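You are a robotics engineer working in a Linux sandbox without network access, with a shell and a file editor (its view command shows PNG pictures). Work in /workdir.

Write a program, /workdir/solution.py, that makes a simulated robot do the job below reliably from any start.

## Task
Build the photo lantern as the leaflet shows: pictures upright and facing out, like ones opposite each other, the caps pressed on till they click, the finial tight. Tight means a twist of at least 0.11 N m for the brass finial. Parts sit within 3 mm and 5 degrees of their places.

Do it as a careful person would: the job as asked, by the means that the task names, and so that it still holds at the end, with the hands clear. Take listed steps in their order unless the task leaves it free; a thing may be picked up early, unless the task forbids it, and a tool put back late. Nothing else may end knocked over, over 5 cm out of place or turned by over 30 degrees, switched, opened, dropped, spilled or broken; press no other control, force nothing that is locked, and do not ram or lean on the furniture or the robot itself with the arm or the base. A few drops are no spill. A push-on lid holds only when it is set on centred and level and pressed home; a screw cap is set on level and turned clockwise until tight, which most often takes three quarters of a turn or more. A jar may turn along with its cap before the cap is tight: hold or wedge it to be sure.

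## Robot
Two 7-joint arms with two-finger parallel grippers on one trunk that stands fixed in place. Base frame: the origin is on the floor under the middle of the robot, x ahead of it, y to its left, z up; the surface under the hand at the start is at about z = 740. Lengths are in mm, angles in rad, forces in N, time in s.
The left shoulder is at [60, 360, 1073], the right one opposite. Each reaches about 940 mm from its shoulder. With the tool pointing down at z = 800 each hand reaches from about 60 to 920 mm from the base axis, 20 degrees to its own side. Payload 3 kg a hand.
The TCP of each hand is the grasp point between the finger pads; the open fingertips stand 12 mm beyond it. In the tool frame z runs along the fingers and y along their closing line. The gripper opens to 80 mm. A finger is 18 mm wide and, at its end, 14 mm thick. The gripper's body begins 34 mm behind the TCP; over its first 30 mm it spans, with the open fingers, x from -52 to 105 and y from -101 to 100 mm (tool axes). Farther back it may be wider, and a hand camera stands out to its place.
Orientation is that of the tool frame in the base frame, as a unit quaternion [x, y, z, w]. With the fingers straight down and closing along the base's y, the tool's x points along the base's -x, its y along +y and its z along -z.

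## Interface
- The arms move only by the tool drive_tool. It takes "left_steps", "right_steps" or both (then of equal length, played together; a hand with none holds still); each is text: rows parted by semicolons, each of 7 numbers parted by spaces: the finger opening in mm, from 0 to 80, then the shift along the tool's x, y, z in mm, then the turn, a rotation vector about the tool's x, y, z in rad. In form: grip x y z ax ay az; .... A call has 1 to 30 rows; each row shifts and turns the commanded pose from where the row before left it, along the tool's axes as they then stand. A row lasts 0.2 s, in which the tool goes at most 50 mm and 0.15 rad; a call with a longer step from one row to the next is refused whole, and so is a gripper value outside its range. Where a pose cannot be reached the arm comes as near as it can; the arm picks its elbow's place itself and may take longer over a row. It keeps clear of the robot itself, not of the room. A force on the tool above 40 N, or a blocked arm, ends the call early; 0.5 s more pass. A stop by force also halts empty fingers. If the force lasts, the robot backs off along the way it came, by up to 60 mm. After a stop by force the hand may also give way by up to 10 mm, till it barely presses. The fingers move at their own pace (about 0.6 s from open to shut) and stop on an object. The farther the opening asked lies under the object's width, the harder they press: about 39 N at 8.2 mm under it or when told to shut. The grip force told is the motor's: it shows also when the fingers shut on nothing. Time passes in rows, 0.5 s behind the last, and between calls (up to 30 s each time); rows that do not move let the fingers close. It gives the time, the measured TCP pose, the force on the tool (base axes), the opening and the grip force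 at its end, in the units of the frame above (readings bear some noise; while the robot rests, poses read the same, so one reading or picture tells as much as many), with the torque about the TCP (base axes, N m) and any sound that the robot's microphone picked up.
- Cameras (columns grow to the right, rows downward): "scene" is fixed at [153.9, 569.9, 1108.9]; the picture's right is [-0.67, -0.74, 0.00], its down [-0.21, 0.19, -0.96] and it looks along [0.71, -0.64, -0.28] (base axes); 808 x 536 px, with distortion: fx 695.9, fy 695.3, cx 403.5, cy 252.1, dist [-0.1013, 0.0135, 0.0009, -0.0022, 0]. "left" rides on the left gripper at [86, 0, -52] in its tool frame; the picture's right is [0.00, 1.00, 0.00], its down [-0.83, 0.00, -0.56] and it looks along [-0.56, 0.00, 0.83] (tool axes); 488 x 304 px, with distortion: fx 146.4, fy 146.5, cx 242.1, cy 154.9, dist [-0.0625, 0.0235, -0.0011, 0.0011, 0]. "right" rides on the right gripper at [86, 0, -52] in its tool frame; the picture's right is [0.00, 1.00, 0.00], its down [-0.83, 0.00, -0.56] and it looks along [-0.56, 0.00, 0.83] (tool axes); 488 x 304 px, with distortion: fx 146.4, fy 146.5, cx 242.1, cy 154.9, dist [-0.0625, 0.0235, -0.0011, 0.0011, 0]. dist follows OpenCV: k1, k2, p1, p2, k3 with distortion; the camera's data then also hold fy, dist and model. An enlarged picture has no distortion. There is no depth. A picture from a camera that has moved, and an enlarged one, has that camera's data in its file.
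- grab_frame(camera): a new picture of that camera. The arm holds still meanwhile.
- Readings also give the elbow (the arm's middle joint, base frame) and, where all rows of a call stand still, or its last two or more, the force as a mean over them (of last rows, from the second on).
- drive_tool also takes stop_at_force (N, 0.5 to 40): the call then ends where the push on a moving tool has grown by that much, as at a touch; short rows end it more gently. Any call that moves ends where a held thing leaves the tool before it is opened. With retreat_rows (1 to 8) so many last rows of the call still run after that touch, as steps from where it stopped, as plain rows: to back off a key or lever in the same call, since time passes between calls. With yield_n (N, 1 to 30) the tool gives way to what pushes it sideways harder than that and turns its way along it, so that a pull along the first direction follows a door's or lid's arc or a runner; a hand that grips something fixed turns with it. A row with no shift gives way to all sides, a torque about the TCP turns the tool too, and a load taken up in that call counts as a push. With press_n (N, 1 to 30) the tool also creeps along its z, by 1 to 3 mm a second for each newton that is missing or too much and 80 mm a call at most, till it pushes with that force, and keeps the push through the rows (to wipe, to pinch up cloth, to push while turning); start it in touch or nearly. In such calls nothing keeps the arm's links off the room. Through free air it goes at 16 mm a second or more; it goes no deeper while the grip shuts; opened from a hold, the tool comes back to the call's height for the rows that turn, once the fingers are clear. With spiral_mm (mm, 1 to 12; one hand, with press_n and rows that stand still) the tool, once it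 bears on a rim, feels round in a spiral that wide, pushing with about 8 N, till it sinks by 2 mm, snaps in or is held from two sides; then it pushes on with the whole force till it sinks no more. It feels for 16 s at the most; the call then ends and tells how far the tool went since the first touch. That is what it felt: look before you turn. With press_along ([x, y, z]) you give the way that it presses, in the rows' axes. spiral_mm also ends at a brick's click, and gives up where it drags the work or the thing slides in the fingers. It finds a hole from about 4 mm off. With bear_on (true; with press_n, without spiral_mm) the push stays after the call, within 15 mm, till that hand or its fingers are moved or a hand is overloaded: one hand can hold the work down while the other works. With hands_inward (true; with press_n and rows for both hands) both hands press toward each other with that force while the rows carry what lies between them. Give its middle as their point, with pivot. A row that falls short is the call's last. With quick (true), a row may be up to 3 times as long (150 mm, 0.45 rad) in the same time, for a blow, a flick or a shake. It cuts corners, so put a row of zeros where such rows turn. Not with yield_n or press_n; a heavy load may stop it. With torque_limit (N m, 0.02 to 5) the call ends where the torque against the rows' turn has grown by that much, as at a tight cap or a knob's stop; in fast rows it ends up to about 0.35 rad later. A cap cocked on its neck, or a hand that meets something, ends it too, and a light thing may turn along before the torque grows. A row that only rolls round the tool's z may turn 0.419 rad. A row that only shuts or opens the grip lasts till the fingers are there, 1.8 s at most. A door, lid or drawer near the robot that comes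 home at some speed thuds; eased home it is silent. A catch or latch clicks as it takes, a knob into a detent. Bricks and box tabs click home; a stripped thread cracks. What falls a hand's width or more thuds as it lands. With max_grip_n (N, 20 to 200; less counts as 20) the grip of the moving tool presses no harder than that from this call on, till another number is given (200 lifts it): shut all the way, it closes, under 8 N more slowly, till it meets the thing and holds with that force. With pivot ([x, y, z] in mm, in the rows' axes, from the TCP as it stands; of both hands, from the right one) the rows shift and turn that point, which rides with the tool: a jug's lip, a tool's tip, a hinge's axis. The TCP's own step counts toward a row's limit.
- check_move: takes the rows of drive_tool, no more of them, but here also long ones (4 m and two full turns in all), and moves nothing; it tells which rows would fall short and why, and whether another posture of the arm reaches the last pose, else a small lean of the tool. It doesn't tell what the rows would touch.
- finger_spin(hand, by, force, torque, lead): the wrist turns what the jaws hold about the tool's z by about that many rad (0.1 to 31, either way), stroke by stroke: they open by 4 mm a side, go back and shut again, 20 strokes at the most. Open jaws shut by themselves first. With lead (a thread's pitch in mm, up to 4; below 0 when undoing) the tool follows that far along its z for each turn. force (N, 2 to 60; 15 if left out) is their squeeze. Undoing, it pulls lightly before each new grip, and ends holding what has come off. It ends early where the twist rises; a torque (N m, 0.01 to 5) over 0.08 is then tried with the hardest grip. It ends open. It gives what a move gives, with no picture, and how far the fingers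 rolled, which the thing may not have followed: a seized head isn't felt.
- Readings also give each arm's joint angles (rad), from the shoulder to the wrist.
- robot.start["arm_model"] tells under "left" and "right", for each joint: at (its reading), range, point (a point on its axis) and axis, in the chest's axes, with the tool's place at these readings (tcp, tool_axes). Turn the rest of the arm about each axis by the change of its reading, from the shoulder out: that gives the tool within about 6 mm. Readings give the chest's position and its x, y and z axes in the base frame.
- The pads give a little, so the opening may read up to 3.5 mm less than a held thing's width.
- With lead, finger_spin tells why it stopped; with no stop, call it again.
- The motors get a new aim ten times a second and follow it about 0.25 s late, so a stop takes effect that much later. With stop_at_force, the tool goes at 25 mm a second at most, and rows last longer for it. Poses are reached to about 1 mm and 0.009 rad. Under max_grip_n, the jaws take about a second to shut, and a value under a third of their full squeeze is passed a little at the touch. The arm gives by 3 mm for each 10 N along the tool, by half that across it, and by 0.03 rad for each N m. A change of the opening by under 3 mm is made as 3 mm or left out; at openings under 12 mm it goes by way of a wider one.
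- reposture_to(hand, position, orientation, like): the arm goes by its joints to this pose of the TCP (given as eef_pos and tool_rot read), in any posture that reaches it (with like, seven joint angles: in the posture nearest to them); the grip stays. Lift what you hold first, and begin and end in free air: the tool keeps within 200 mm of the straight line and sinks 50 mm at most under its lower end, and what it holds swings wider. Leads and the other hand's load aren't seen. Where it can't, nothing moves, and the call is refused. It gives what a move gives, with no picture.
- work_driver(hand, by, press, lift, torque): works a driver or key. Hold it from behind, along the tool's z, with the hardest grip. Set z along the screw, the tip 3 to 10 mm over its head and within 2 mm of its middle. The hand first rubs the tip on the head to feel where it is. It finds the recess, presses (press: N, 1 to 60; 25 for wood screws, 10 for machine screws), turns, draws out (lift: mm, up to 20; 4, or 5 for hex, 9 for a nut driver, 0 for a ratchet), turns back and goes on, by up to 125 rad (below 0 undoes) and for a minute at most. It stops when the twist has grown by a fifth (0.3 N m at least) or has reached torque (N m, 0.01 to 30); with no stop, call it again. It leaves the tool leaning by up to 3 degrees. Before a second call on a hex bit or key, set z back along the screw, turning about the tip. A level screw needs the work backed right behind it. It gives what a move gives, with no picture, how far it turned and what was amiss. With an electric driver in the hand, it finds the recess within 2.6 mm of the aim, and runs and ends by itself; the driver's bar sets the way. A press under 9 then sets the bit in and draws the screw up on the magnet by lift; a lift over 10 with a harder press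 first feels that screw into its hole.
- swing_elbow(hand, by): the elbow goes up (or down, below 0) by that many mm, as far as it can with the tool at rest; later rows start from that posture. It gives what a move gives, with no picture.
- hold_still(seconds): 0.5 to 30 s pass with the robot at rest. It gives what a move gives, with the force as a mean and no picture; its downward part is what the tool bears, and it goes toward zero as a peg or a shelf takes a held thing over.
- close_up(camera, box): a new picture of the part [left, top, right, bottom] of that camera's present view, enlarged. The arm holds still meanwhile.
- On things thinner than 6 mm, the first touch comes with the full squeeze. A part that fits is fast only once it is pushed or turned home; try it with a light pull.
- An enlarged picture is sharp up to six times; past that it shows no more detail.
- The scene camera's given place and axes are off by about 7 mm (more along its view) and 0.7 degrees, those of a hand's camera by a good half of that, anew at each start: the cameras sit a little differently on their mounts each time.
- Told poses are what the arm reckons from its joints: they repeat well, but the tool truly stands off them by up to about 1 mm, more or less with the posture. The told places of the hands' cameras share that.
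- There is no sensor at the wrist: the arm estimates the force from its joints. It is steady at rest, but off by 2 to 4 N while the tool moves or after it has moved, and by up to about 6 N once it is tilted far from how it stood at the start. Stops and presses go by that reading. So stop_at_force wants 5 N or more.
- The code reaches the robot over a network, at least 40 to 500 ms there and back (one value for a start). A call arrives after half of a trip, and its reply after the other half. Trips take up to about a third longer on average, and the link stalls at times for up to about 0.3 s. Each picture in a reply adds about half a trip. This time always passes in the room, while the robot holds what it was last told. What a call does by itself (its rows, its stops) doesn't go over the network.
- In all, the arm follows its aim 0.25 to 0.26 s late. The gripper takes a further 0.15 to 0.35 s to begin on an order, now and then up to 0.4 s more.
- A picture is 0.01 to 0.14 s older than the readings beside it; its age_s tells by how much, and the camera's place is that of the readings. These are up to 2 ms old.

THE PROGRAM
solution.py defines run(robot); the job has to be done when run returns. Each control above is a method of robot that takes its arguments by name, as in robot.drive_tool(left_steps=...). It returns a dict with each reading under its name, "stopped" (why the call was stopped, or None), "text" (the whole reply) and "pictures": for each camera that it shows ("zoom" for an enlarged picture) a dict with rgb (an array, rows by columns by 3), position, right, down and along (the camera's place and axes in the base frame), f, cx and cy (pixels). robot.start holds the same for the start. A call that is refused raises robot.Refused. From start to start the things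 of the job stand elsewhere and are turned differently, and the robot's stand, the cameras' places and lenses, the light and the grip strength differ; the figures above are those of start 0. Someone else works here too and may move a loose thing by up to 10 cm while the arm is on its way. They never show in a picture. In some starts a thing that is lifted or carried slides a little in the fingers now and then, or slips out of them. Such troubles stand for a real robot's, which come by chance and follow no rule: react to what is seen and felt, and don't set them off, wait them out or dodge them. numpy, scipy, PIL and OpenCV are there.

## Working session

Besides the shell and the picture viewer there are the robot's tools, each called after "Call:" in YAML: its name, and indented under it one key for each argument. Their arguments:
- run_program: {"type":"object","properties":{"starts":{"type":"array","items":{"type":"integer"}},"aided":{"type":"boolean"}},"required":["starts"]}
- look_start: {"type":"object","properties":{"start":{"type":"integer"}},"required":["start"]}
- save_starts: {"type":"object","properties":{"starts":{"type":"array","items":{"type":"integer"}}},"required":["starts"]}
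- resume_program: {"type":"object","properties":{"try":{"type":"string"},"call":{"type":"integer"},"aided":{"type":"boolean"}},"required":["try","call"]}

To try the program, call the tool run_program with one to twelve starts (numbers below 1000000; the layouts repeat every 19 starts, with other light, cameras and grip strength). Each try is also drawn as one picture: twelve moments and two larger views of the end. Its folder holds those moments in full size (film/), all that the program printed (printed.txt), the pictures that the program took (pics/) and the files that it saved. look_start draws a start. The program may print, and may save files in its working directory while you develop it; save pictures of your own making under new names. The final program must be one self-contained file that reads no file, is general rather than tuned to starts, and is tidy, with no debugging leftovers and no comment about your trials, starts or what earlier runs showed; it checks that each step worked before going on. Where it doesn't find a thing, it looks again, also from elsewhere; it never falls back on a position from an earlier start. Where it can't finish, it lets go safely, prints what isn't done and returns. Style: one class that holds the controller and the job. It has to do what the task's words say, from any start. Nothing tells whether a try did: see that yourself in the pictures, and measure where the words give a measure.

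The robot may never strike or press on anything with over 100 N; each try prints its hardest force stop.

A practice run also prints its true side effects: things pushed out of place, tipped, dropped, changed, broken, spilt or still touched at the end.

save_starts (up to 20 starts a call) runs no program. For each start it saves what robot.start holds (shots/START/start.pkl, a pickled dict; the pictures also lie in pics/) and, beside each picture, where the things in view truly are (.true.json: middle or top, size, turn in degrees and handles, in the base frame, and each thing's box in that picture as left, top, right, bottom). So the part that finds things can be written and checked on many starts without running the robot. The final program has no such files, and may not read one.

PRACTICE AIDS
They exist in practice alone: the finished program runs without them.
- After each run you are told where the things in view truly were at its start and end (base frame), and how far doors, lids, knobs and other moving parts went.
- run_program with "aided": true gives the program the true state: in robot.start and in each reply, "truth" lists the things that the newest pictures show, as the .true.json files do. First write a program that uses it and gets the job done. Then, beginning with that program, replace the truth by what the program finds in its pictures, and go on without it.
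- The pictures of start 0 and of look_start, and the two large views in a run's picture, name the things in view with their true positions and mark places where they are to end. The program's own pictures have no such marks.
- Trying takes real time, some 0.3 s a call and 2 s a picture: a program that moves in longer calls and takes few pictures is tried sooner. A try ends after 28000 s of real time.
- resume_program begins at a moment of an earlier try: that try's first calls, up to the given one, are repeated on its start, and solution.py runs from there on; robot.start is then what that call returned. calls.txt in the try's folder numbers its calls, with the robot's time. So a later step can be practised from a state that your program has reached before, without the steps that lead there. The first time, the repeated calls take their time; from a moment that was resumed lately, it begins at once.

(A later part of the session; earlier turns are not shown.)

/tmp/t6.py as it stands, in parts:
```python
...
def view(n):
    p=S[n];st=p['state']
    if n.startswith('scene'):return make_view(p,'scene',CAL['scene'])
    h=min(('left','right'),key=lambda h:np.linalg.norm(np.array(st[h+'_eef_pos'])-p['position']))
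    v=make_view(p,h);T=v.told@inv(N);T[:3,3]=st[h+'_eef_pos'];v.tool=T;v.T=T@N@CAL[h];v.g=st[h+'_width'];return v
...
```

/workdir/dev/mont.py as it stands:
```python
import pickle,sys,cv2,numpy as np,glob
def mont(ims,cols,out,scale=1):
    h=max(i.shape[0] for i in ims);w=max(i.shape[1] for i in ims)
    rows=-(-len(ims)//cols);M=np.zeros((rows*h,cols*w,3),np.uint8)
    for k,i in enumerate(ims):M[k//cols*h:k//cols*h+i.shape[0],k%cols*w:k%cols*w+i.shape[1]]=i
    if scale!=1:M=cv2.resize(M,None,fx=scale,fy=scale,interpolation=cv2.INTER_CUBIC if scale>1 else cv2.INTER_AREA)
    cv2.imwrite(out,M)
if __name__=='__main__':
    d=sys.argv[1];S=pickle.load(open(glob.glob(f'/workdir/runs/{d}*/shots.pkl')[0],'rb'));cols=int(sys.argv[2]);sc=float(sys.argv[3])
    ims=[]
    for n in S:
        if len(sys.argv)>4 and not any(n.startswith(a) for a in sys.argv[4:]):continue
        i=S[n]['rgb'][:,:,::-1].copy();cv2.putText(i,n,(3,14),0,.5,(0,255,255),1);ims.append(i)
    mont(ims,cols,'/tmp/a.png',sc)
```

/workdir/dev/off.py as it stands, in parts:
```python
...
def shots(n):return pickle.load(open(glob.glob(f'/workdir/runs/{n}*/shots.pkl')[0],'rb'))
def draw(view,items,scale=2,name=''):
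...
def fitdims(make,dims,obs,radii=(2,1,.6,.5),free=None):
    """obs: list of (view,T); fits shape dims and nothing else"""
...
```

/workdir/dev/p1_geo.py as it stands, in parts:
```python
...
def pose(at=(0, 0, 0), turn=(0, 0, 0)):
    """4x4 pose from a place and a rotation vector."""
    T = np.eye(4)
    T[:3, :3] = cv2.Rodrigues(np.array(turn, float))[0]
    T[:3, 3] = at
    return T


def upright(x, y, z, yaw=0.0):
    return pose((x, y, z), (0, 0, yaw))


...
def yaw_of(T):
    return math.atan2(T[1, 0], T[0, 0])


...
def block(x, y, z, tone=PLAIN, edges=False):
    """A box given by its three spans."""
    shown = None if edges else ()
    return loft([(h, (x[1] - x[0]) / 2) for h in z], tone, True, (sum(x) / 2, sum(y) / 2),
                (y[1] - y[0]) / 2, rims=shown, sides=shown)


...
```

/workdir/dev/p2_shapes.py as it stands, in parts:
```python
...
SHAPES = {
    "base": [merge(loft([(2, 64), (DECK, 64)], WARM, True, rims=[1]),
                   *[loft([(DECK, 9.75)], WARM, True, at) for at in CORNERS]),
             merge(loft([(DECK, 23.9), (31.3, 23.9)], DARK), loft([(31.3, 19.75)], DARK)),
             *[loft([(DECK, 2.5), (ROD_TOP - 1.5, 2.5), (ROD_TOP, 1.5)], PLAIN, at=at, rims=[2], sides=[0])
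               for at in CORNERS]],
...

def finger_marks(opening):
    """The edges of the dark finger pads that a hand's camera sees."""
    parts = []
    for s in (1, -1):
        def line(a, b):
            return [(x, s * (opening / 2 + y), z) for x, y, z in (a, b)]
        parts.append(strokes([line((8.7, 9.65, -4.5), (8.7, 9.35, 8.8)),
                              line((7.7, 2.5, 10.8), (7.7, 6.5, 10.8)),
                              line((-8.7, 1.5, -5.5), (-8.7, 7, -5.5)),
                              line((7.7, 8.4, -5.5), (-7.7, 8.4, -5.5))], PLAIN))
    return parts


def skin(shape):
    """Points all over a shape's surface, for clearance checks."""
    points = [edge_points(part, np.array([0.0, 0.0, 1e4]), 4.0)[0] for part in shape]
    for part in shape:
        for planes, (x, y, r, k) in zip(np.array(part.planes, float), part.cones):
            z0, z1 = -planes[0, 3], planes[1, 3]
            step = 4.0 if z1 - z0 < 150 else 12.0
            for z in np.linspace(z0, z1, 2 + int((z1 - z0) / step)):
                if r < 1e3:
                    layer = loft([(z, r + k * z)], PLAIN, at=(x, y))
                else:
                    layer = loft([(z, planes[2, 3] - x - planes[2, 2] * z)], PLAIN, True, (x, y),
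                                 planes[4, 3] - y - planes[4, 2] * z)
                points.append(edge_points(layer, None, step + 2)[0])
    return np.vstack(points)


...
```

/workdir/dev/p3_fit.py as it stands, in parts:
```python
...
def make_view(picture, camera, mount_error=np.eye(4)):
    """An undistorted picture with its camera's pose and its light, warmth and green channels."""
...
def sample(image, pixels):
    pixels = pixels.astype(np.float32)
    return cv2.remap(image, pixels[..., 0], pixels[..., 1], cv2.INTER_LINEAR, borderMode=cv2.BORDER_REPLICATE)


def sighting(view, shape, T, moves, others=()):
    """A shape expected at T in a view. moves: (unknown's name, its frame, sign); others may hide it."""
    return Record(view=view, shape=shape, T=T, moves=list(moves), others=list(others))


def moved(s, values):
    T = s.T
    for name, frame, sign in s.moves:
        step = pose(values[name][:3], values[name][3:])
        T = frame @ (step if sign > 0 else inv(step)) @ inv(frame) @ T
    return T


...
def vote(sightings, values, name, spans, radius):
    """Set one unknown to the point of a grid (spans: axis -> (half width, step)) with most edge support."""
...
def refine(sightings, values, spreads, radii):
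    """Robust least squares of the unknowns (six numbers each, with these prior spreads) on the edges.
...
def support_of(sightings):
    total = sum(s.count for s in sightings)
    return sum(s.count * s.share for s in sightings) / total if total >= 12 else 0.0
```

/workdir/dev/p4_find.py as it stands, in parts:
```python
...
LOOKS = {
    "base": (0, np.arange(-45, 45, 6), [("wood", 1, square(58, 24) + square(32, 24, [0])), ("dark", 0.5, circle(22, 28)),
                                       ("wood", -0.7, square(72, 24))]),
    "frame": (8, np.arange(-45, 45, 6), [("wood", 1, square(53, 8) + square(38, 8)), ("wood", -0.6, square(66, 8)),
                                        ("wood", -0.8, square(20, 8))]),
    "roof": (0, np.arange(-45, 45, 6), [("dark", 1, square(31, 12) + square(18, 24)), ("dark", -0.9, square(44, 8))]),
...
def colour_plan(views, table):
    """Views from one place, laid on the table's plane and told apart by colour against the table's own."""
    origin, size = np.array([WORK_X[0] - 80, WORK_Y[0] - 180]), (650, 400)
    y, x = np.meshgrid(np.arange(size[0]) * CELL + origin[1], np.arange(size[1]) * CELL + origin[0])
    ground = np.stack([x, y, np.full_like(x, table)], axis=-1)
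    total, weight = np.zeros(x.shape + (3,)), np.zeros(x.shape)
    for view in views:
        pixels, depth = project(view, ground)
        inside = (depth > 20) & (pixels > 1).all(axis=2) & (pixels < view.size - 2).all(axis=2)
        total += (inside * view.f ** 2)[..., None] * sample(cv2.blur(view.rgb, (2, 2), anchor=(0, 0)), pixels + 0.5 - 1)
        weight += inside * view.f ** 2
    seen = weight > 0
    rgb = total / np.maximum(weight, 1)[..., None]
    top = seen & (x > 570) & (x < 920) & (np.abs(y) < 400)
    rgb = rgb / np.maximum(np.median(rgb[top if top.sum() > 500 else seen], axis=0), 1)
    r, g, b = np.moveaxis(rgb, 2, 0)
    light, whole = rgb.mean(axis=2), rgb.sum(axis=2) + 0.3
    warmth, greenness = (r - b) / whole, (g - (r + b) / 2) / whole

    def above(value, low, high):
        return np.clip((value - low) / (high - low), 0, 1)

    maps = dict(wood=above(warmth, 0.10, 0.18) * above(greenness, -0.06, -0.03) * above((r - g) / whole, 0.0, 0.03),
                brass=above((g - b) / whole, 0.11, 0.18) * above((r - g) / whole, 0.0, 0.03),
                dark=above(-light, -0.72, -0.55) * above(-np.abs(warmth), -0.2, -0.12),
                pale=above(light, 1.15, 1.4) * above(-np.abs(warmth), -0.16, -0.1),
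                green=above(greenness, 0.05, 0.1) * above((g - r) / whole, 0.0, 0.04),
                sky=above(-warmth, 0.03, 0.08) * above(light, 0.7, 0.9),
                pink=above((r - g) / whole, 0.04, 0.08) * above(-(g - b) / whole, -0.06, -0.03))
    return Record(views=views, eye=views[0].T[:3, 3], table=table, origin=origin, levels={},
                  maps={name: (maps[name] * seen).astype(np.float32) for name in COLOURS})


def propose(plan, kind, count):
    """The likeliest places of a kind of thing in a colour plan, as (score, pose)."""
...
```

```bash
cd /workdir/dev; cat > /tmp/c1.py <<'EOF'
import sys;sys.path.insert(0,'/workdir/dev')
exec(open('/workdir/dev/off.py').read())
import time
def load(st):return pickle.load(open(f'/workdir/runs/007_start{st}/shots.pkl','rb'))
def mkview(p,n,err=np.zeros(6)):
    v=make_view(p,n[0])
    if n[0]!='s':
        h={'r':'right','l':'left'}[n[0]]
        T=v.told@inv(CAMERA_MOUNT);T[:3,3]=p['state'][h+'_eef_pos'];v.tool=T;v.told=T@CAMERA_MOUNT;v.g=p['state'][h+'_width']
    v.T=v.told@pose(err[:3],err[3:]);return v
if __name__=='__main__':
  out={}
  for st in(1,3,7,29,53):
    t0=time.time()
    S=load(st);b=[t for t in S['truth'] if t['name']=='lantern base'][0]
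    B=upright(*b['centre'][:2],740,(b['yaw']+90)*DEG)
    V={n:mkview(p,n) for n,p in S.items() if 'base' in n}
    groups={}
    for n in V:groups.setdefault(n[:6],[]).append(n)
    val={'b':np.zeros(6),'r':np.zeros(6),'l':np.zeros(6)}
    sp={'b':np.array([1,1,1,1e-5,1e-5,.02]),'r':np.array([4,4,6,.01,.01,.01]),'l':np.array([4,4,6,.01,.01,.01])}
    G={}
    for g,ns in groups.items():
        v0=V[ns[0]];val[g]=np.zeros(6);sp[g]=np.array([.3,.3,.3,.0007,.0007,.0007])
        G[g]=[sighting(V[n],SHAPES['base'],B,[('b',B,1),(g,pose(v0.tool[:3,3]),-1),(n[0],v0.T,-1)]) for n in ns]
    for c,w in(('l',10),('r',10)):
        L=[G[g][0] for g in G if g[0]==c]
        vote(L,val,c,{0:(w,1),1:(w,1),2:(w*1.5,3)},w*1.6)
        refine(L,val,{**sp,'b':np.zeros(6)},[3,2,1.5,1])
    A=[s for g in G for s in G[g]]
    d=refine(A,val,sp,[2,1.5,1,.8])
    print(st,round(time.time()-t0,1))
    for g in 'brl':print(' ',g,val[g]*[1,1,1,1e3,1e3,1e3],d[g]*[1,1,1,1e3,1e3,1e3])
    print('  ',[round(support_of(G[g]),2) for g in G],np.abs([val[g][:3] for g in G]).max(axis=0))
    out[st]=val
  pickle.dump(out,open('/tmp/cal.pkl','wb'))
EOF
python3 /tmp/c1.py
```

```text
1 1.2
  b [-0.65  0.27  0.   -0.    0.    0.65] [0.16 0.17 0.54 0.01 0.01 2.57]
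  r [ 0.92 -2.55 -9.89 -2.5  -2.11  3.46] [0.47 0.49 0.44 1.18 1.97 1.94]
  l [-6.29 -0.93 -0.12 -4.   -2.69  4.35] [0.46 0.48 0.43 1.11 1.97 1.91]
   [0.98, 0.99, 1.0, 0.99, 0.99, 0.99, 1.0, 0.99] [0.24 0.22 0.17]
3 1.1
  b [ 0.05 -0.42 -0.13 -0.   -0.   -2.33] [0.16 0.17 0.53 0.01 0.01 2.53]
  r [-0.57 -0.49  1.7  -4.53 -3.2  -5.87] [0.46 0.48 0.43 1.15 1.95 1.9 ]
  l [-0.29  2.72  6.35  0.72 -3.66  1.33] [0.45 0.48 0.43 1.13 1.95 1.88]
   [0.99, 0.98, 1.0, 0.99, 0.98, 0.99, 0.98, 0.94] [0.1  0.08 0.17]
7 1.0
  b [-0.25 -0.32 -0.29  0.   -0.    2.11] [0.16 0.17 0.53 0.01 0.01 2.52]
  r [ 0.11  0.65 -0.    0.76 -6.5   1.09] [0.46 0.48 0.43 1.11 1.94 1.89]
  l [ 1.42  0.6  -2.72 -3.4   4.97 -7.08] [0.45 0.48 0.43 1.1  1.94 1.89]
   [0.99, 0.99, 1.0, 1.0, 1.0, 0.98, 1.0, 0.99] [0.26 0.3  0.1 ]
29 1.0
  b [-0.57  0.68 -0.23  0.    0.   -2.41] [0.16 0.17 0.53 0.01 0.01 2.59]
  r [ 1.07 -1.64  2.2   6.21  0.47  5.79] [0.46 0.47 0.43 1.06 1.96 1.94]
  l [-0.46 -2.7  -2.47  2.68  8.59 -2.36] [0.47 0.49 0.43 1.21 1.99 1.96]
   [0.99, 0.99, 0.99, 1.0, 1.0, 0.99, 1.0, 0.99] [0.13 0.18 0.13]
53 1.0
  b [ 0.3   0.17 -0.23 -0.   -0.    1.95] [0.16 0.17 0.54 0.01 0.01 2.57]
  r [ 4.18 -0.07 -8.69 -0.93  6.21  0.35] [0.47 0.48 0.44 1.11 1.98 1.92]
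  l [ 0.27  1.2  -7.56 -3.3  -0.94  0.06] [0.46 0.49 0.44 1.14 1.97 1.92]
   [0.99, 0.99, 1.0, 0.99, 0.98, 1.0, 0.99, 0.98] [0.15 0.1  0.12]
```

```bash
cd /workdir/dev; cat > /tmp/c2.py <<'EOF'
exec(open('/tmp/c1.py').read().split("if __name__")[0])
cal=pickle.load(open('/tmp/cal.pkl','rb'))
ims=[]
for st in(1,3,29):
    S=load(st)
    for h in 'rl':
        for g,k in((80,1),(40,-1)):
            v=mkview(S[f'{h}fing{g}_{k}'],h,cal[st][h])
            ims.append(draw(v,[(finger_marks(v.g),v.tool)],1,f'{st}{h}{v.g}'))
mont(ims,4,'/tmp/a.png',.9)
EOF
python3 /tmp/c2.py
```

```text
(no output)
```

View /tmp/a.png

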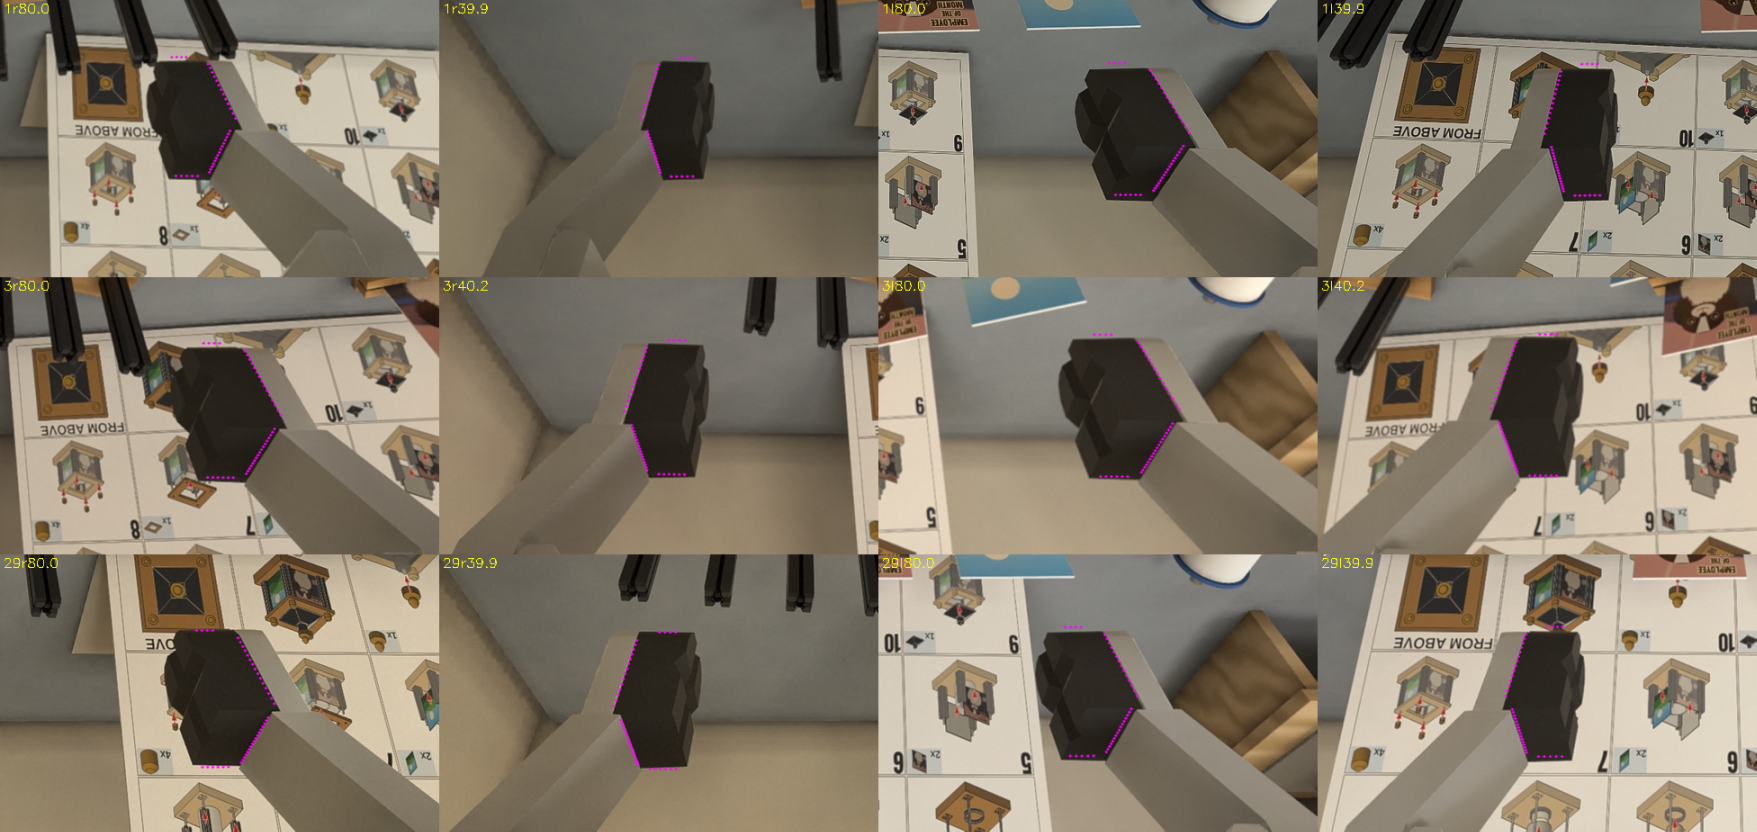

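```bash
cd /workdir/dev; cat > /tmp/c3.py <<'EOF'
exec(open('/tmp/c1.py').read().split("if __name__")[0])
cal=pickle.load(open('/tmp/cal.pkl','rb'))
def fm(opening,d):
    parts=[]
    for s in(1,-1):
        def at(x,y,z):return (x,s*(opening/2+y),z)
        def span(t):return sorted((s*opening/2,s*(opening/2+t)))
        front=block((8.65,8.7),span(d['t']),(-5.5,d['z1']),DARK)
        front.lines=[(at(8.7,d['t'],-4),at(8.7,d['t'],8.5)),(at(8.7,2,d['z1']),at(8.7,8,d['z1']))]
        back=block((-d['b'],8.7),span(d['t3']),(-5.5,-5.45),DARK)
        back.lines=[(at(7,d['t3'],-5.5),at(-7.5,d['t3'],-5.5)),(at(-d['b'],1.5,-5.5),at(-d['b'],7.5,-5.5))]
        parts+=[front,back]
    return parts
if __name__=='__main__':
  D=dict(t=9.5,z1=10.0,b=9.0,t3=8.4)
  res=[]
  for st in cal:
    S=load(st)
    for h in 'rl':
        V=[mkview(S[f'{h}fing{g}_{k}'],h,cal[st][h]) for g in(80,40) for k in(1,-1)]
        r=[]
        for v in V:
            d=fitdims(lambda d:fm(v.g,d),D,[(v,v.tool)],(2,1,.6));r.append(list(d.values()))
        r=np.array(r);res.append(r.mean(0));print(st,h,r.mean(0),r[:,0],r[:,3])
  print(np.mean(res,0),np.std(res,0))
EOF
python3 /tmp/c3.py
```

```text
1 r [9.48 9.03 9.96 8.82] [9.82 9.12 9.82 9.15] [9.33 8.69 8.91 8.34]
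1 l [ 9.57  8.82 10.79  9.26] [9.45 9.67 9.45 9.7 ] [9.66 9.44 9.05 8.89]
3 r [9.4  9.13 9.99 8.85] [9.51 9.41 9.39 9.28] [9.23 9.04 8.61 8.51]
3 l [9.39 9.3  9.36 8.58] [9.43 9.48 9.32 9.35] [8.87 8.72 8.38 8.34]
7 r [9.52 9.85 9.4  8.68] [9.58 9.48 9.55 9.46] [8.85 8.83 8.52 8.51]
7 l [9.52 9.03 9.89 8.83] [9.99 9.07 9.89 9.14] [9.41 8.65 8.98 8.27]
29 r [ 9.69 10.17  8.25  8.35] [9.91 9.54 9.8  9.49] [8.52 8.31 8.4  8.19]
29 l [ 9.5   8.9  10.45  9.05] [9.56 9.41 9.55 9.49] [9.35 9.26 8.85 8.75]
53 r [9.42 9.1  9.73 8.68] [9.72 9.05 9.77 9.15] [9.03 8.59 8.75 8.37]
53 l [9.53 9.2  9.52 8.64] [9.34 9.65 9.4  9.72] [8.64 8.9  8.35 8.69]
[9.5  9.25 9.73 8.77] [0.08 0.41 0.65 0.24]
```

```bash
cd /workdir/dev; python3 - <<'EOF'
s=open('p2_shapes.py').read()
a=s.index('def finger_marks');b=s.index('def skin')
s=s[:a]+'''def finger_marks(opening):
    """The two faces of each dark finger pad that a hand's camera sees, with their clear edges."""
    parts = []
    for s in (1, -1):
        def at(x, y, z):
            return x, s * (opening / 2 + y), z
        front = block((8.75, 8.8), sorted((s * opening / 2, s * (opening / 2 + 9.45))), (-6.3, 9.2), DARK)
        front.lines = [(at(8.8, 9.45, -4.5), at(8.8, 9.45, 8)), (at(8.8, 2, 9.2), at(8.8, 8, 9.2))]
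        back = block((-8.1, 8.8), sorted((s * opening / 2, s * (opening / 2 + 8.1))), (-6.3, -6.25), DARK)
        back.lines = [(at(7, 8.1, -6.3), at(-7, 8.1, -6.3)), (at(-8.1, 1.5, -6.3), at(-8.1, 7, -6.3))]
        parts += [front, back]
    return parts


'''+s[b:]
open('p2_shapes.py','w').write(s)
EOF
cat > /tmp/c4.py <<'EOF'
exec(open('/tmp/c1.py').read().split("if __name__")[0])
cal=pickle.load(open('/tmp/cal.pkl','rb'))
out={}
for st in cal:
    S=load(st);val={'b':np.zeros(6),'r':np.zeros(6),'l':np.zeros(6)}
    sp={'b':np.array([3,3,3,1e-5,1e-5,.02]),'r':np.array([4,4,6,.005,.005,.005]),'l':np.array([4,4,6,.005,.005,.005])}
    F=[]
    for h in 'rl':
        t0=time.time()
        V=[mkview(S[f'{h}fing{g}_{k}'],h) for g in(80,40) for k in(1,-1)]
        L=[sighting(v,finger_marks(v.g),v.tool,[(h,v.T,-1)]) for v in V];F+=L
        vote(L,val,h,{0:(12,.8),1:(12,.8),2:(18,1.5)},20);a=val[h][:3].copy()
        refine(L,val,sp,[2,1.5,1,.6])
        print(st,h,a,val[h]*[1,1,1,1e3,1e3,1e3],cal[st][h]*[1,1,1,1e3,1e3,1e3],round(support_of(L),2),round(time.time()-t0,1))
    b=[t for t in S['truth'] if t['name']=='lantern base'][0]
    B=upright(*b['centre'][:2],740,(b['yaw']+90)*DEG)
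    V={n:mkview(p,n) for n,p in S.items() if 'base' in n}
    groups={};G={}
    for n in V:groups.setdefault(n[:6],[]).append(n)
    for g,ns in groups.items():
        v0=V[ns[0]];val[g]=np.zeros(6);sp[g]=np.array([.3,.3,.3,.0007,.0007,.0007])
        G[g]=[sighting(V[n],SHAPES['base'],B,[('b',B,1),(g,pose(v0.tool[:3,3]),-1),(n[0],v0.T,-1)]) for n in ns]
    A=[s for g in G for s in G[g]]+F
    d=refine(A,val,sp,[3,2,1.5,1,.8])
    for g in 'brl':print('   ',g,val[g]*[1,1,1,1e3,1e3,1e3],d[g]*[1,1,1,1e3,1e3,1e3])
    print('  ',[round(support_of(G[g]),2) for g in G],np.abs([val[g][:3] for g in G]).max(axis=0),support_of(F))
    out[st]=val
pickle.dump(out,open('/tmp/cal2.pkl','wb'))
EOF
python3 /tmp/c4.py
```

```text
1 r [ 0.  -2.4 -9. ] [ 0.4  -2.47 -9.84 -0.4  -0.88  2.28] [ 0.92 -2.55 -9.89 -2.5  -2.11  3.46] 1.0 0.1
1 l [-6.4 -0.8  0. ] [-6.31 -0.76  0.26 -0.16 -2.11  2.66] [-6.29 -0.93 -0.12 -4.   -2.69  4.35] 1.0 0.1
    b [-0.59  0.25 -0.36 -0.    0.    1.63] [0.14 0.15 0.16 0.01 0.01 1.56]
    r [ 0.44 -2.65 -9.75 -2.18 -0.84  3.  ] [0.19 0.14 0.09 0.96 1.27 1.22]
    l [-6.24 -1.12  0.37 -3.73 -2.57  3.35] [0.17 0.12 0.08 0.92 1.24 1.16]
   [0.99, 0.99, 1.0, 1.0, 0.99, 0.99, 1.0, 0.99] [0.21 0.38 0.2 ] 1.0
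3 r [-0.8  0.   1.5] [-0.58 -0.25  1.5  -0.39 -3.79 -6.15] [-0.57 -0.49  1.7  -4.53 -3.2  -5.87] 1.0 0.1
3 l [-0.8  2.4  6. ] [-0.54  2.58  6.09 -0.57 -2.3  -1.52] [-0.29  2.72  6.35  0.72 -3.66  1.33] 1.0 0.1
    b [-0.02 -0.43 -0.06 -0.   -0.   -0.94] [0.13 0.15 0.15 0.01 0.01 1.46]
    r [-0.76 -0.68  1.7  -5.09 -2.37 -6.85] [0.17 0.11 0.08 0.92 1.2  1.12]
    l [-0.42  2.69  6.07  0.53 -3.02 -0.16] [0.16 0.1  0.07 0.91 1.2  1.09]
   [0.99, 0.97, 1.0, 0.99, 0.98, 0.99, 0.98, 0.95] [0.09 0.12 0.15] 1.0
7 r [-0.8  0.8  0. ] [-0.27  0.6  -0.02 -0.64 -3.68 -0.38] [ 0.11  0.65 -0.    0.76 -6.5   1.09] 1.0 0.1
7 l [ 1.6  0.8 -3. ] [ 1.62  0.79 -2.7  -0.66  0.62 -3.62] [ 1.42  0.6  -2.72 -3.4   4.97 -7.08] 1.0 0.1
    b [-0.24 -0.44 -0.32  0.   -0.    2.3 ] [0.14 0.15 0.15 0.01 0.01 1.52]
    r [ 0.06  0.77 -0.09  1.17 -6.42  0.86] [0.17 0.12 0.08 0.91 1.22 1.16]
    l [ 0.98  0.51 -2.62 -3.45  5.62 -6.59] [0.17 0.12 0.08 0.91 1.24 1.17]
   [0.99, 0.99, 1.0, 1.0, 0.99, 0.98, 1.0, 0.98] [0.27 0.32 0.16] 0.995475113122172
29 r [ 0.8 -1.6  3. ] [ 0.85 -1.46  2.2   1.34  1.26  5.88] [ 1.07 -1.64  2.2   6.21  0.47  5.79] 1.0 0.1
29 l [ 0.8 -3.2 -1.5] [ 0.06 -3.09 -2.07  0.47  4.51  0.59] [-0.46 -2.7  -2.47  2.68  8.59 -2.36] 1.0 0.1
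    b [-0.52  0.59 -0.03  0.    0.   -2.99] [0.14 0.15 0.16 0.01 0.01 1.54]
    r [ 0.96 -0.89  1.91  7.76  0.4   6.32] [0.17 0.11 0.07 0.9  1.22 1.17]
    l [-0.41 -3.06 -2.13  0.97  8.01 -1.69] [0.18 0.12 0.08 0.95 1.25 1.18]
   [1.0, 0.99, 1.0, 1.0, 0.99, 0.99, 0.98, 0.99] [0.19 0.23 0.27] 1.0
53 r [ 4.   0.  -7.5] [ 4.28 -0.17 -8.78 -0.58  3.25  1.79] [ 4.18 -0.07 -8.69 -0.93  6.21  0.35] 1.0 0.1
53 l [ 0.   0.8 -7.5] [ 0.4   1.45 -7.7  -0.82 -0.94 -0.66] [ 0.27  1.2  -7.56 -3.3  -0.94  0.06] 1.0 0.1
    b [ 0.28  0.12 -0.24 -0.   -0.    1.83] [0.14 0.15 0.16 0.01 0.01 1.58]
    r [ 3.87 -0.25 -8.75 -1.44  6.65  0.76] [0.19 0.13 0.09 0.92 1.28 1.2 ]
    l [ 0.47  1.21 -7.6  -3.21 -1.53 -0.14] [0.18 0.13 0.09 0.94 1.27 1.2 ]
   [0.99, 0.99, 0.99, 0.99, 0.99, 1.0, 1.0, 0.98] [0.16 0.19 0.12] 1.0
```

```bash
cd /workdir/dev; cat > /tmp/f1.py <<'EOF'
exec(open('/tmp/c1.py').read().split("if __name__")[0])
exec(open('/workdir/dev/p4_find.py').read())
def fcal(S,h):
    val={h:np.zeros(6)};sp={h:np.array([4,4,6,.005,.005,.005])}
    V=[mkview(S[f'{h}fing{g}_{k}'],h) for g in(80,40) for k in(1,-1)]
    L=[sighting(v,finger_marks(v.g),v.tool,[(h,v.T,-1)]) for v in V]
    vote(L,val,h,{0:(12,.8),1:(12,.8),2:(18,1.5)},20);refine(L,val,sp,[2,1.5,1,.6]);return val[h]
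if __name__=='__main__':
  ims=[]
  for st in map(int,sys.argv[1:]):
    S=load(st)
    for h in 'lr':
        e=fcal(S,h);V=[mkview(S[f'{h}survey{i}'],h,e) for i in range(6)]
        plan=colour_plan(V,740)
        col=dict(wood=(0,100,200),brass=(0,255,255),dark=(120,0,120),pale=(255,255,255),green=(0,255,0),sky=(255,150,0),pink=(150,150,255))
        im=np.zeros(plan.maps['wood'].shape+(3,))+40
        for k,c in col.items():m=plan.maps[k][...,None];im=im*(1-m)+m*np.array(c)
        ims+=[np.clip(plan.rgb[::-1,::-1,::-1]*100,0,255).astype(np.uint8),im[::-1,::-1].astype(np.uint8)]
  mont(ims,2,'/tmp/a.png',1.2)
EOF
sed -i 's/return Record(views=views, eye/return Record(rgb=rgb, views=views, eye/' p4_find.py; python3 /tmp/f1.py 1 3
```

```text
(no output)
```

View /tmp/a.png

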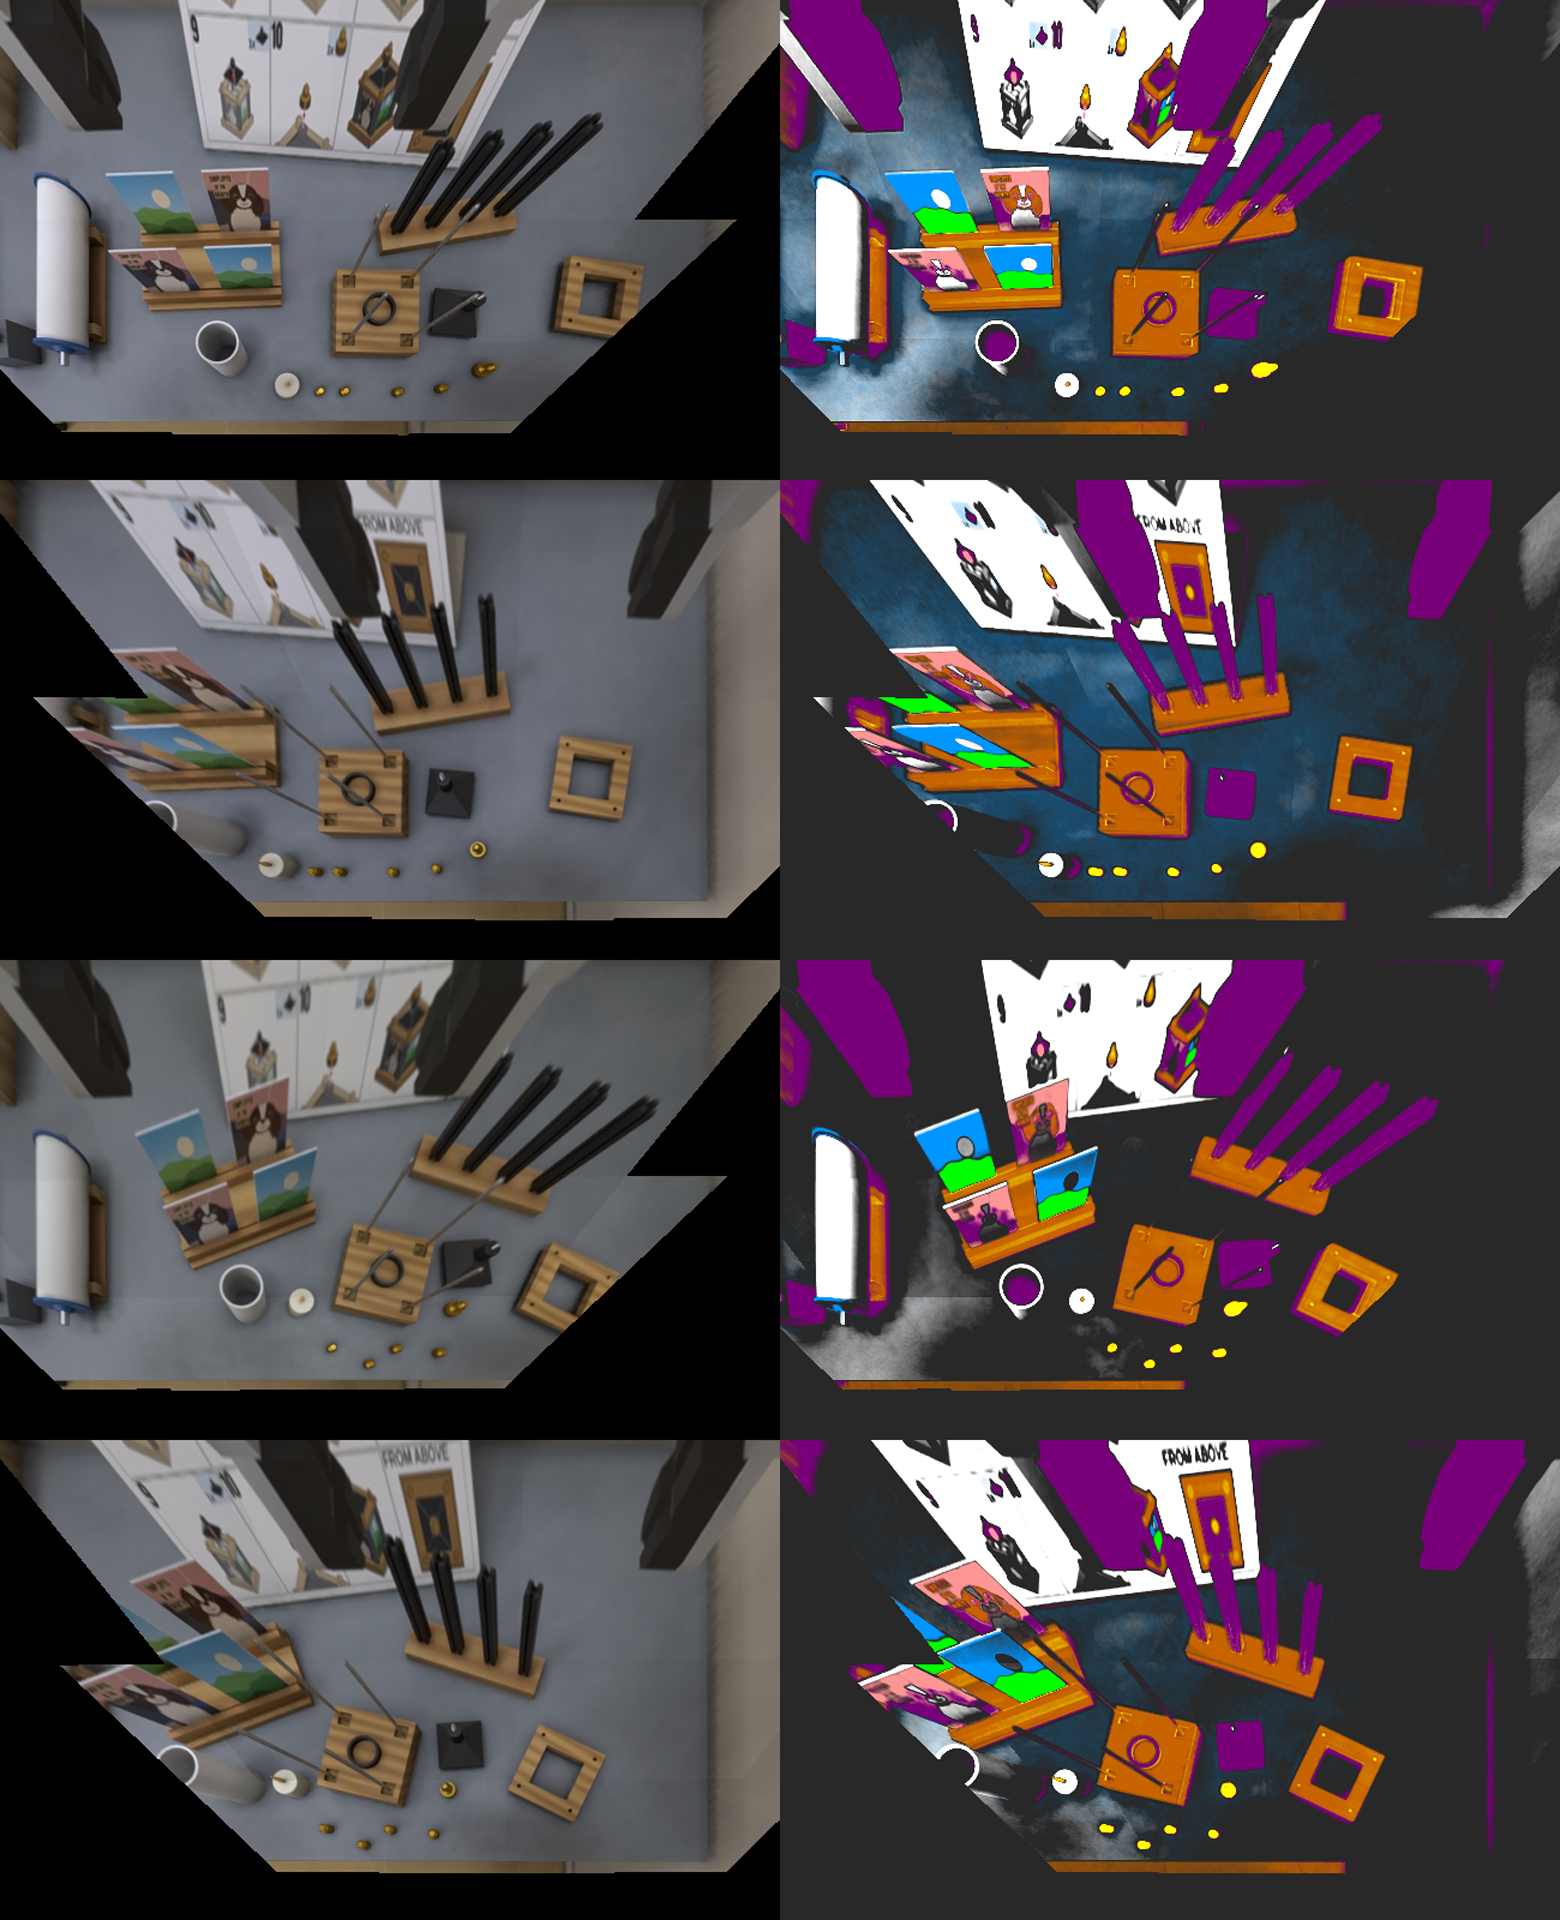

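```bash
cd /workdir/dev; python3 - <<'EOF'
s=open('p4_find.py').read()
s=s.replace("""    rgb = rgb / np.maximum(np.median(rgb[top if top.sum() > 500 else seen], axis=0), 1)
""","""    top = rgb[top if top.sum() > 500 else seen] + 1
    grey = top.mean(axis=1, keepdims=True)
    rgb = rgb / (np.median(top / grey, axis=0) * np.median(grey))
""")
s=s.replace("sample(cv2.blur(view.rgb, (2, 2), anchor=(0, 0)), pixels + 0.5 - 1)","sample(cv2.GaussianBlur(view.rgb, (0, 0), 0.7), pixels)")
open('p4_find.py','w').write(s)
EOF
cat > /tmp/f2.py <<'EOF'
exec(open('/tmp/f1.py').read().split("if __name__=='__main__':\n  ims")[0])
NM={'lantern base':'base','battery tea light':'light','diffuser tube':'tube','top frame':'frame','lantern roof':'roof','corner post':'post','dog picture pane':'dog','hills picture pane':'hills','push cap':'cap'}
CNT=dict(base=1,light=1,tube=1,frame=1,roof=1,post=4,dog=2,hills=2,cap=4,finial=1,leaflet=1)
for st in map(int,sys.argv[1:]):
    S=load(st)
    for h in 'lr':
        t0=time.time()
        e=fcal(S,h);V=[mkview(S[f'{h}survey{i}'],h,e) for i in range(6)]
        plan=colour_plan(V,740);print('==',st,h)
        for kind in CNT:
            out=[]
            for sc,T in propose(plan,kind,CNT[kind]+2):
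                tr=[t for t in S['truth'] if NM[t['name']]==kind]
                d=min([np.hypot(*(np.array(t['centre'][:2])-T[:2,3])) for t in tr]+[999])
                if kind=='leaflet':out.append(f'{sc:.2f}{T[:2,3]}{yaw_of(T)/DEG:.0f}');continue
                val={'t':np.zeros(6)};L=[sighting(v,SHAPES[kind],T,[('t',T,1)]) for v in V]
                vote(L,val,'t',{0:(8,1),1:(8,1),**({5:(.12,.03)} if len(LOOKS[kind][1])>1 else {5:(.8,.1)} if kind=='post' else {})},12)
                refine(L,val,{'t':np.array([5,5,1,0,.03*(kind in('dog','hills')),.3])},[2,1.5,1])
                T2=moved(L[0],val);d2=min([np.hypot(*(np.array(t['centre'][:2])-T2[:2,3])) for t in tr]+[999])
                out.append(f'{sc:.2f}/{support_of(L):.2f}/'+(f'{d:.0f}>{d2:.0f}' if d<20 else f'X{T[0,3]:.0f},{T[1,3]:.0f}'))
            print('  ',kind,' '.join(out))
        print('  t',round(time.time()-t0,1))
EOF
python3 /tmp/f2.py 1 3 7
```

```text
== 1 l
   base 1.32/0.99/1>1 0.89/0.21/X1020,-20 0.88/0.52/X734,-304
   light 0.97/0.71/1>2 0.70/0.07/X992,288 0.66/0.33/X1042,294
   tube 0.67/0.90/1>1 0.34/0.19/X940,120 0.28/0.28/X1058,280
   frame 0.86/0.88/11>3 0.53/0.61/X790,244 0.50/0.06/X790,370
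   roof 0.93/0.45/7>7 0.71/0.42/X936,-196 0.69/0.46/X956,-216
   post 0.83/0.77/0>3 0.81/0.85/4>3 0.80/0.79/6>1 0.77/0.77/14>14 0.75/0.55/8>11 0.74/0.74/6>4
   dog 0.89/0.86/5>3 0.81/0.69/5>9 0.48/0.36/X938,-80 0.48/0.32/X804,226
   hills 0.96/0.66/3>2 0.93/0.92/3>2 0.49/0.33/X840,378 0.42/0.30/X760,264
   cap 0.97/0.72/X600,-80 0.97/0.60/2>1 0.97/0.47/1>1 0.97/0.38/1>1 0.57/0.19/X628,-140 0.56/0.31/X634,-160
   finial 0.95/0.70/X630,-148 0.49/0.17/X594,-4 0.49/0.00/X596,80
   leaflet 0.71[984.  98.]-4 0.42[1008.  286.]-12 0.37[964. -72.]-8
  t 2.1
== 1 r
   base 1.24/0.94/1>2 0.78/0.09/X1030,-12 0.77/0.21/X780,222
   light 0.94/0.43/X968,18 0.88/0.42/3>3 0.76/0.29/X1038,-92
   tube 0.33/0.29/2>3 0.33/0.08/X930,186 0.32/0.09/X918,66
   frame 1.00/0.81/3>1 0.48/0.10/X790,300 0.39/0.07/X872,364
   roof 0.99/0.72/4>2 0.72/0.25/X1046,-424 0.69/0.14/X1040,50
   post 0.88/0.89/4>2 0.85/0.94/1>0 0.81/0.84/10>6 0.78/0.78/4>4 0.74/0.75/13>10 0.68/0.68/X858,-172
   dog 0.73/0.72/9>1 0.57/0.35/9>8 0.50/0.25/X952,0 0.44/0.35/X996,-10
   hills 0.76/0.50/3>3 0.46/0.37/X748,202 0.43/0.45/X756,268 0.42/0.29/3>6
   cap 0.97/0.21/2>2 0.96/0.40/3>2 0.96/0.25/X600,-82 0.96/0.44/3>2 0.90/0.25/X630,-150 0.66/0.28/X1048,-38
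   finial 0.95/0.77/X630,-148 0.48/0.25/X592,-16 0.48/0.06/X598,-86
   leaflet 0.63[984.  92.]-4 0.49[1008.  292.]-8 0.22[970. -84.]-4
  t 2.1
== 3 l
   base 1.22/0.98/2>1 0.92/0.45/X684,-258 0.85/0.27/X796,282
   light 0.97/0.57/0>1 0.80/0.14/X1020,256 0.79/0.29/X1002,254
   tube 0.72/0.85/1>0 0.29/0.13/X970,82 0.28/0.36/X1058,248
   frame 0.84/0.98/7>2 0.58/0.12/X806,282 0.54/0.13/X842,198
   roof 0.92/0.58/3>2 0.70/0.18/X1048,460 0.69/0.28/X1052,-74
   post 0.84/0.39/8>10 0.84/0.13/1>6 0.84/0.79/2>2 0.83/0.17/6>7 0.81/0.09/13>15 0.80/0.14/1>5
   dog 0.87/0.77/4>1 0.85/0.69/2>1 0.47/0.39/X856,206 0.46/0.60/X918,210
   hills 0.98/0.75/0>1 0.80/0.85/2>2 0.42/0.26/X848,346 0.39/0.42/X820,318
   cap 0.96/0.22/3>1 0.96/0.20/1>2 0.96/0.44/X592,-76 0.94/0.00/1>1 0.68/0.39/X664,-98 0.56/0.44/X670,-112
   finial 0.93/0.57/X666,-102 0.51/0.55/X658,-90 0.47/0.23/X576,42
   leaflet 0.42[996.  60.]8 0.33[1024.  248.]4 0.21[1012. -114.]4
  t 2.1
== 3 r
   base 1.24/0.96/2>1 0.88/0.24/X824,184 0.76/0.14/X1058,-84
   light 0.91/0.47/3>3 0.78/0.15/X986,32 0.72/0.36/X1010,-140
   tube 0.46/0.47/2>2 0.33/0.40/X1040,268 0.32/0.32/X990,142
   frame 1.00/0.94/3>2 0.48/0.17/X832,210 0.47/0.20/X790,314
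   roof 1.00/0.82/4>1 0.70/0.22/X1058,-448 0.69/0.05/X1058,70
   post 0.87/0.94/3>2 0.86/0.97/3>2 0.78/0.76/6>6 0.76/0.84/14>14 0.75/0.29/X700,-154 0.74/0.80/10>8
   dog 0.83/0.50/9>13 0.81/0.64/8>10 0.55/0.83/X774,304 0.52/0.43/X748,248
   hills 0.81/0.57/1>2 0.43/0.36/X798,210 0.39/0.49/X786,156 0.30/0.22/X818,152
   cap 0.97/0.52/0>1 0.97/0.21/1>1 0.96/0.40/1>1 0.96/0.27/X592,-76 0.92/0.31/X662,-100 0.37/0.33/X680,174
   finial 0.91/0.64/X664,-100 0.49/0.13/X590,-80 0.48/0.21/X596,-12
   leaflet 0.54[996.  42.]8 0.40[972. 210.]8 0.27[1022. -128.]8
  t 2.0
== 7 l
   base 1.27/1.00/3>2 0.83/0.01/X1012,-38 0.82/0.15/X848,-244
   light 0.98/0.72/1>2 0.78/0.29/X970,286 0.70/0.32/X936,62
   tube 0.65/0.94/2>1 0.30/0.27/X954,270 0.29/0.31/X878,162
   frame 0.85/0.89/8>3 0.58/0.14/X804,238 0.57/0.43/X782,328
   roof 0.83/1.00/7>3 0.72/0.21/X1038,432 0.72/0.45/X880,-224
   post 0.83/0.74/5>6 0.80/0.66/2>4 0.80/0.45/10>10 0.77/0.42/13>12 0.75/0.22/X624,244 0.71/0.04/X616,256
   dog 0.92/0.92/5>1 0.86/0.76/4>4 0.44/0.35/X820,224 0.41/0.50/X884,230
   hills 0.97/0.75/2>4 0.93/0.92/3>2 0.47/0.31/X834,372 0.42/0.35/X834,312
   cap 0.98/0.47/2>2 0.97/0.53/X582,-4 0.96/0.30/2>1 0.96/0.10/3>2 0.62/0.45/X1016,128 0.56/0.28/X584,-140
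   finial 0.94/0.75/X588,-152 0.51/0.16/X584,-138 0.49/0.14/X600,62
   leaflet 0.60[942.  76.]4 0.40[554. 454.]0 0.39[912. 264.]8
  t 2.0
== 7 r
   base 1.21/1.00/1>1 0.86/0.14/X796,214 0.84/0.15/X1004,-50
   light 0.89/0.42/2>2 0.74/0.17/X940,70 0.71/0.07/X960,-108
   tube 0.35/0.20/X1042,346 0.31/0.11/X912,68 0.30/0.29/X898,-102
   frame 0.99/0.88/0>1 0.53/0.13/X804,270 0.49/0.35/X770,-260
   roof 0.99/0.80/2>1 0.70/0.21/X1052,-442 0.69/0.15/X1038,68
   post 0.89/1.00/2>2 0.85/0.96/1>1 0.84/0.97/1>1 0.78/0.95/4>1 0.75/0.21/X686,-132 0.72/0.83/12>6
   dog 0.83/0.63/4>9 0.63/0.36/8>8 0.53/0.71/X870,256 0.50/0.25/X986,-8
   hills 0.89/0.69/3>5 0.47/0.49/X766,248 0.45/0.31/X768,182 0.38/0.24/5>7
   cap 0.98/0.56/1>1 0.97/0.64/1>2 0.97/0.67/X584,-2 0.97/0.74/1>1 0.91/0.29/X590,-150 0.65/0.67/X1032,-44
   finial 0.95/0.82/X592,-150 0.49/0.20/X582,-8 0.49/0.19/X622,-20
   leaflet 0.70[946. 100.]4 0.43[942. 286.]-4 0.42[960. -74.]4
  t 2.0
```

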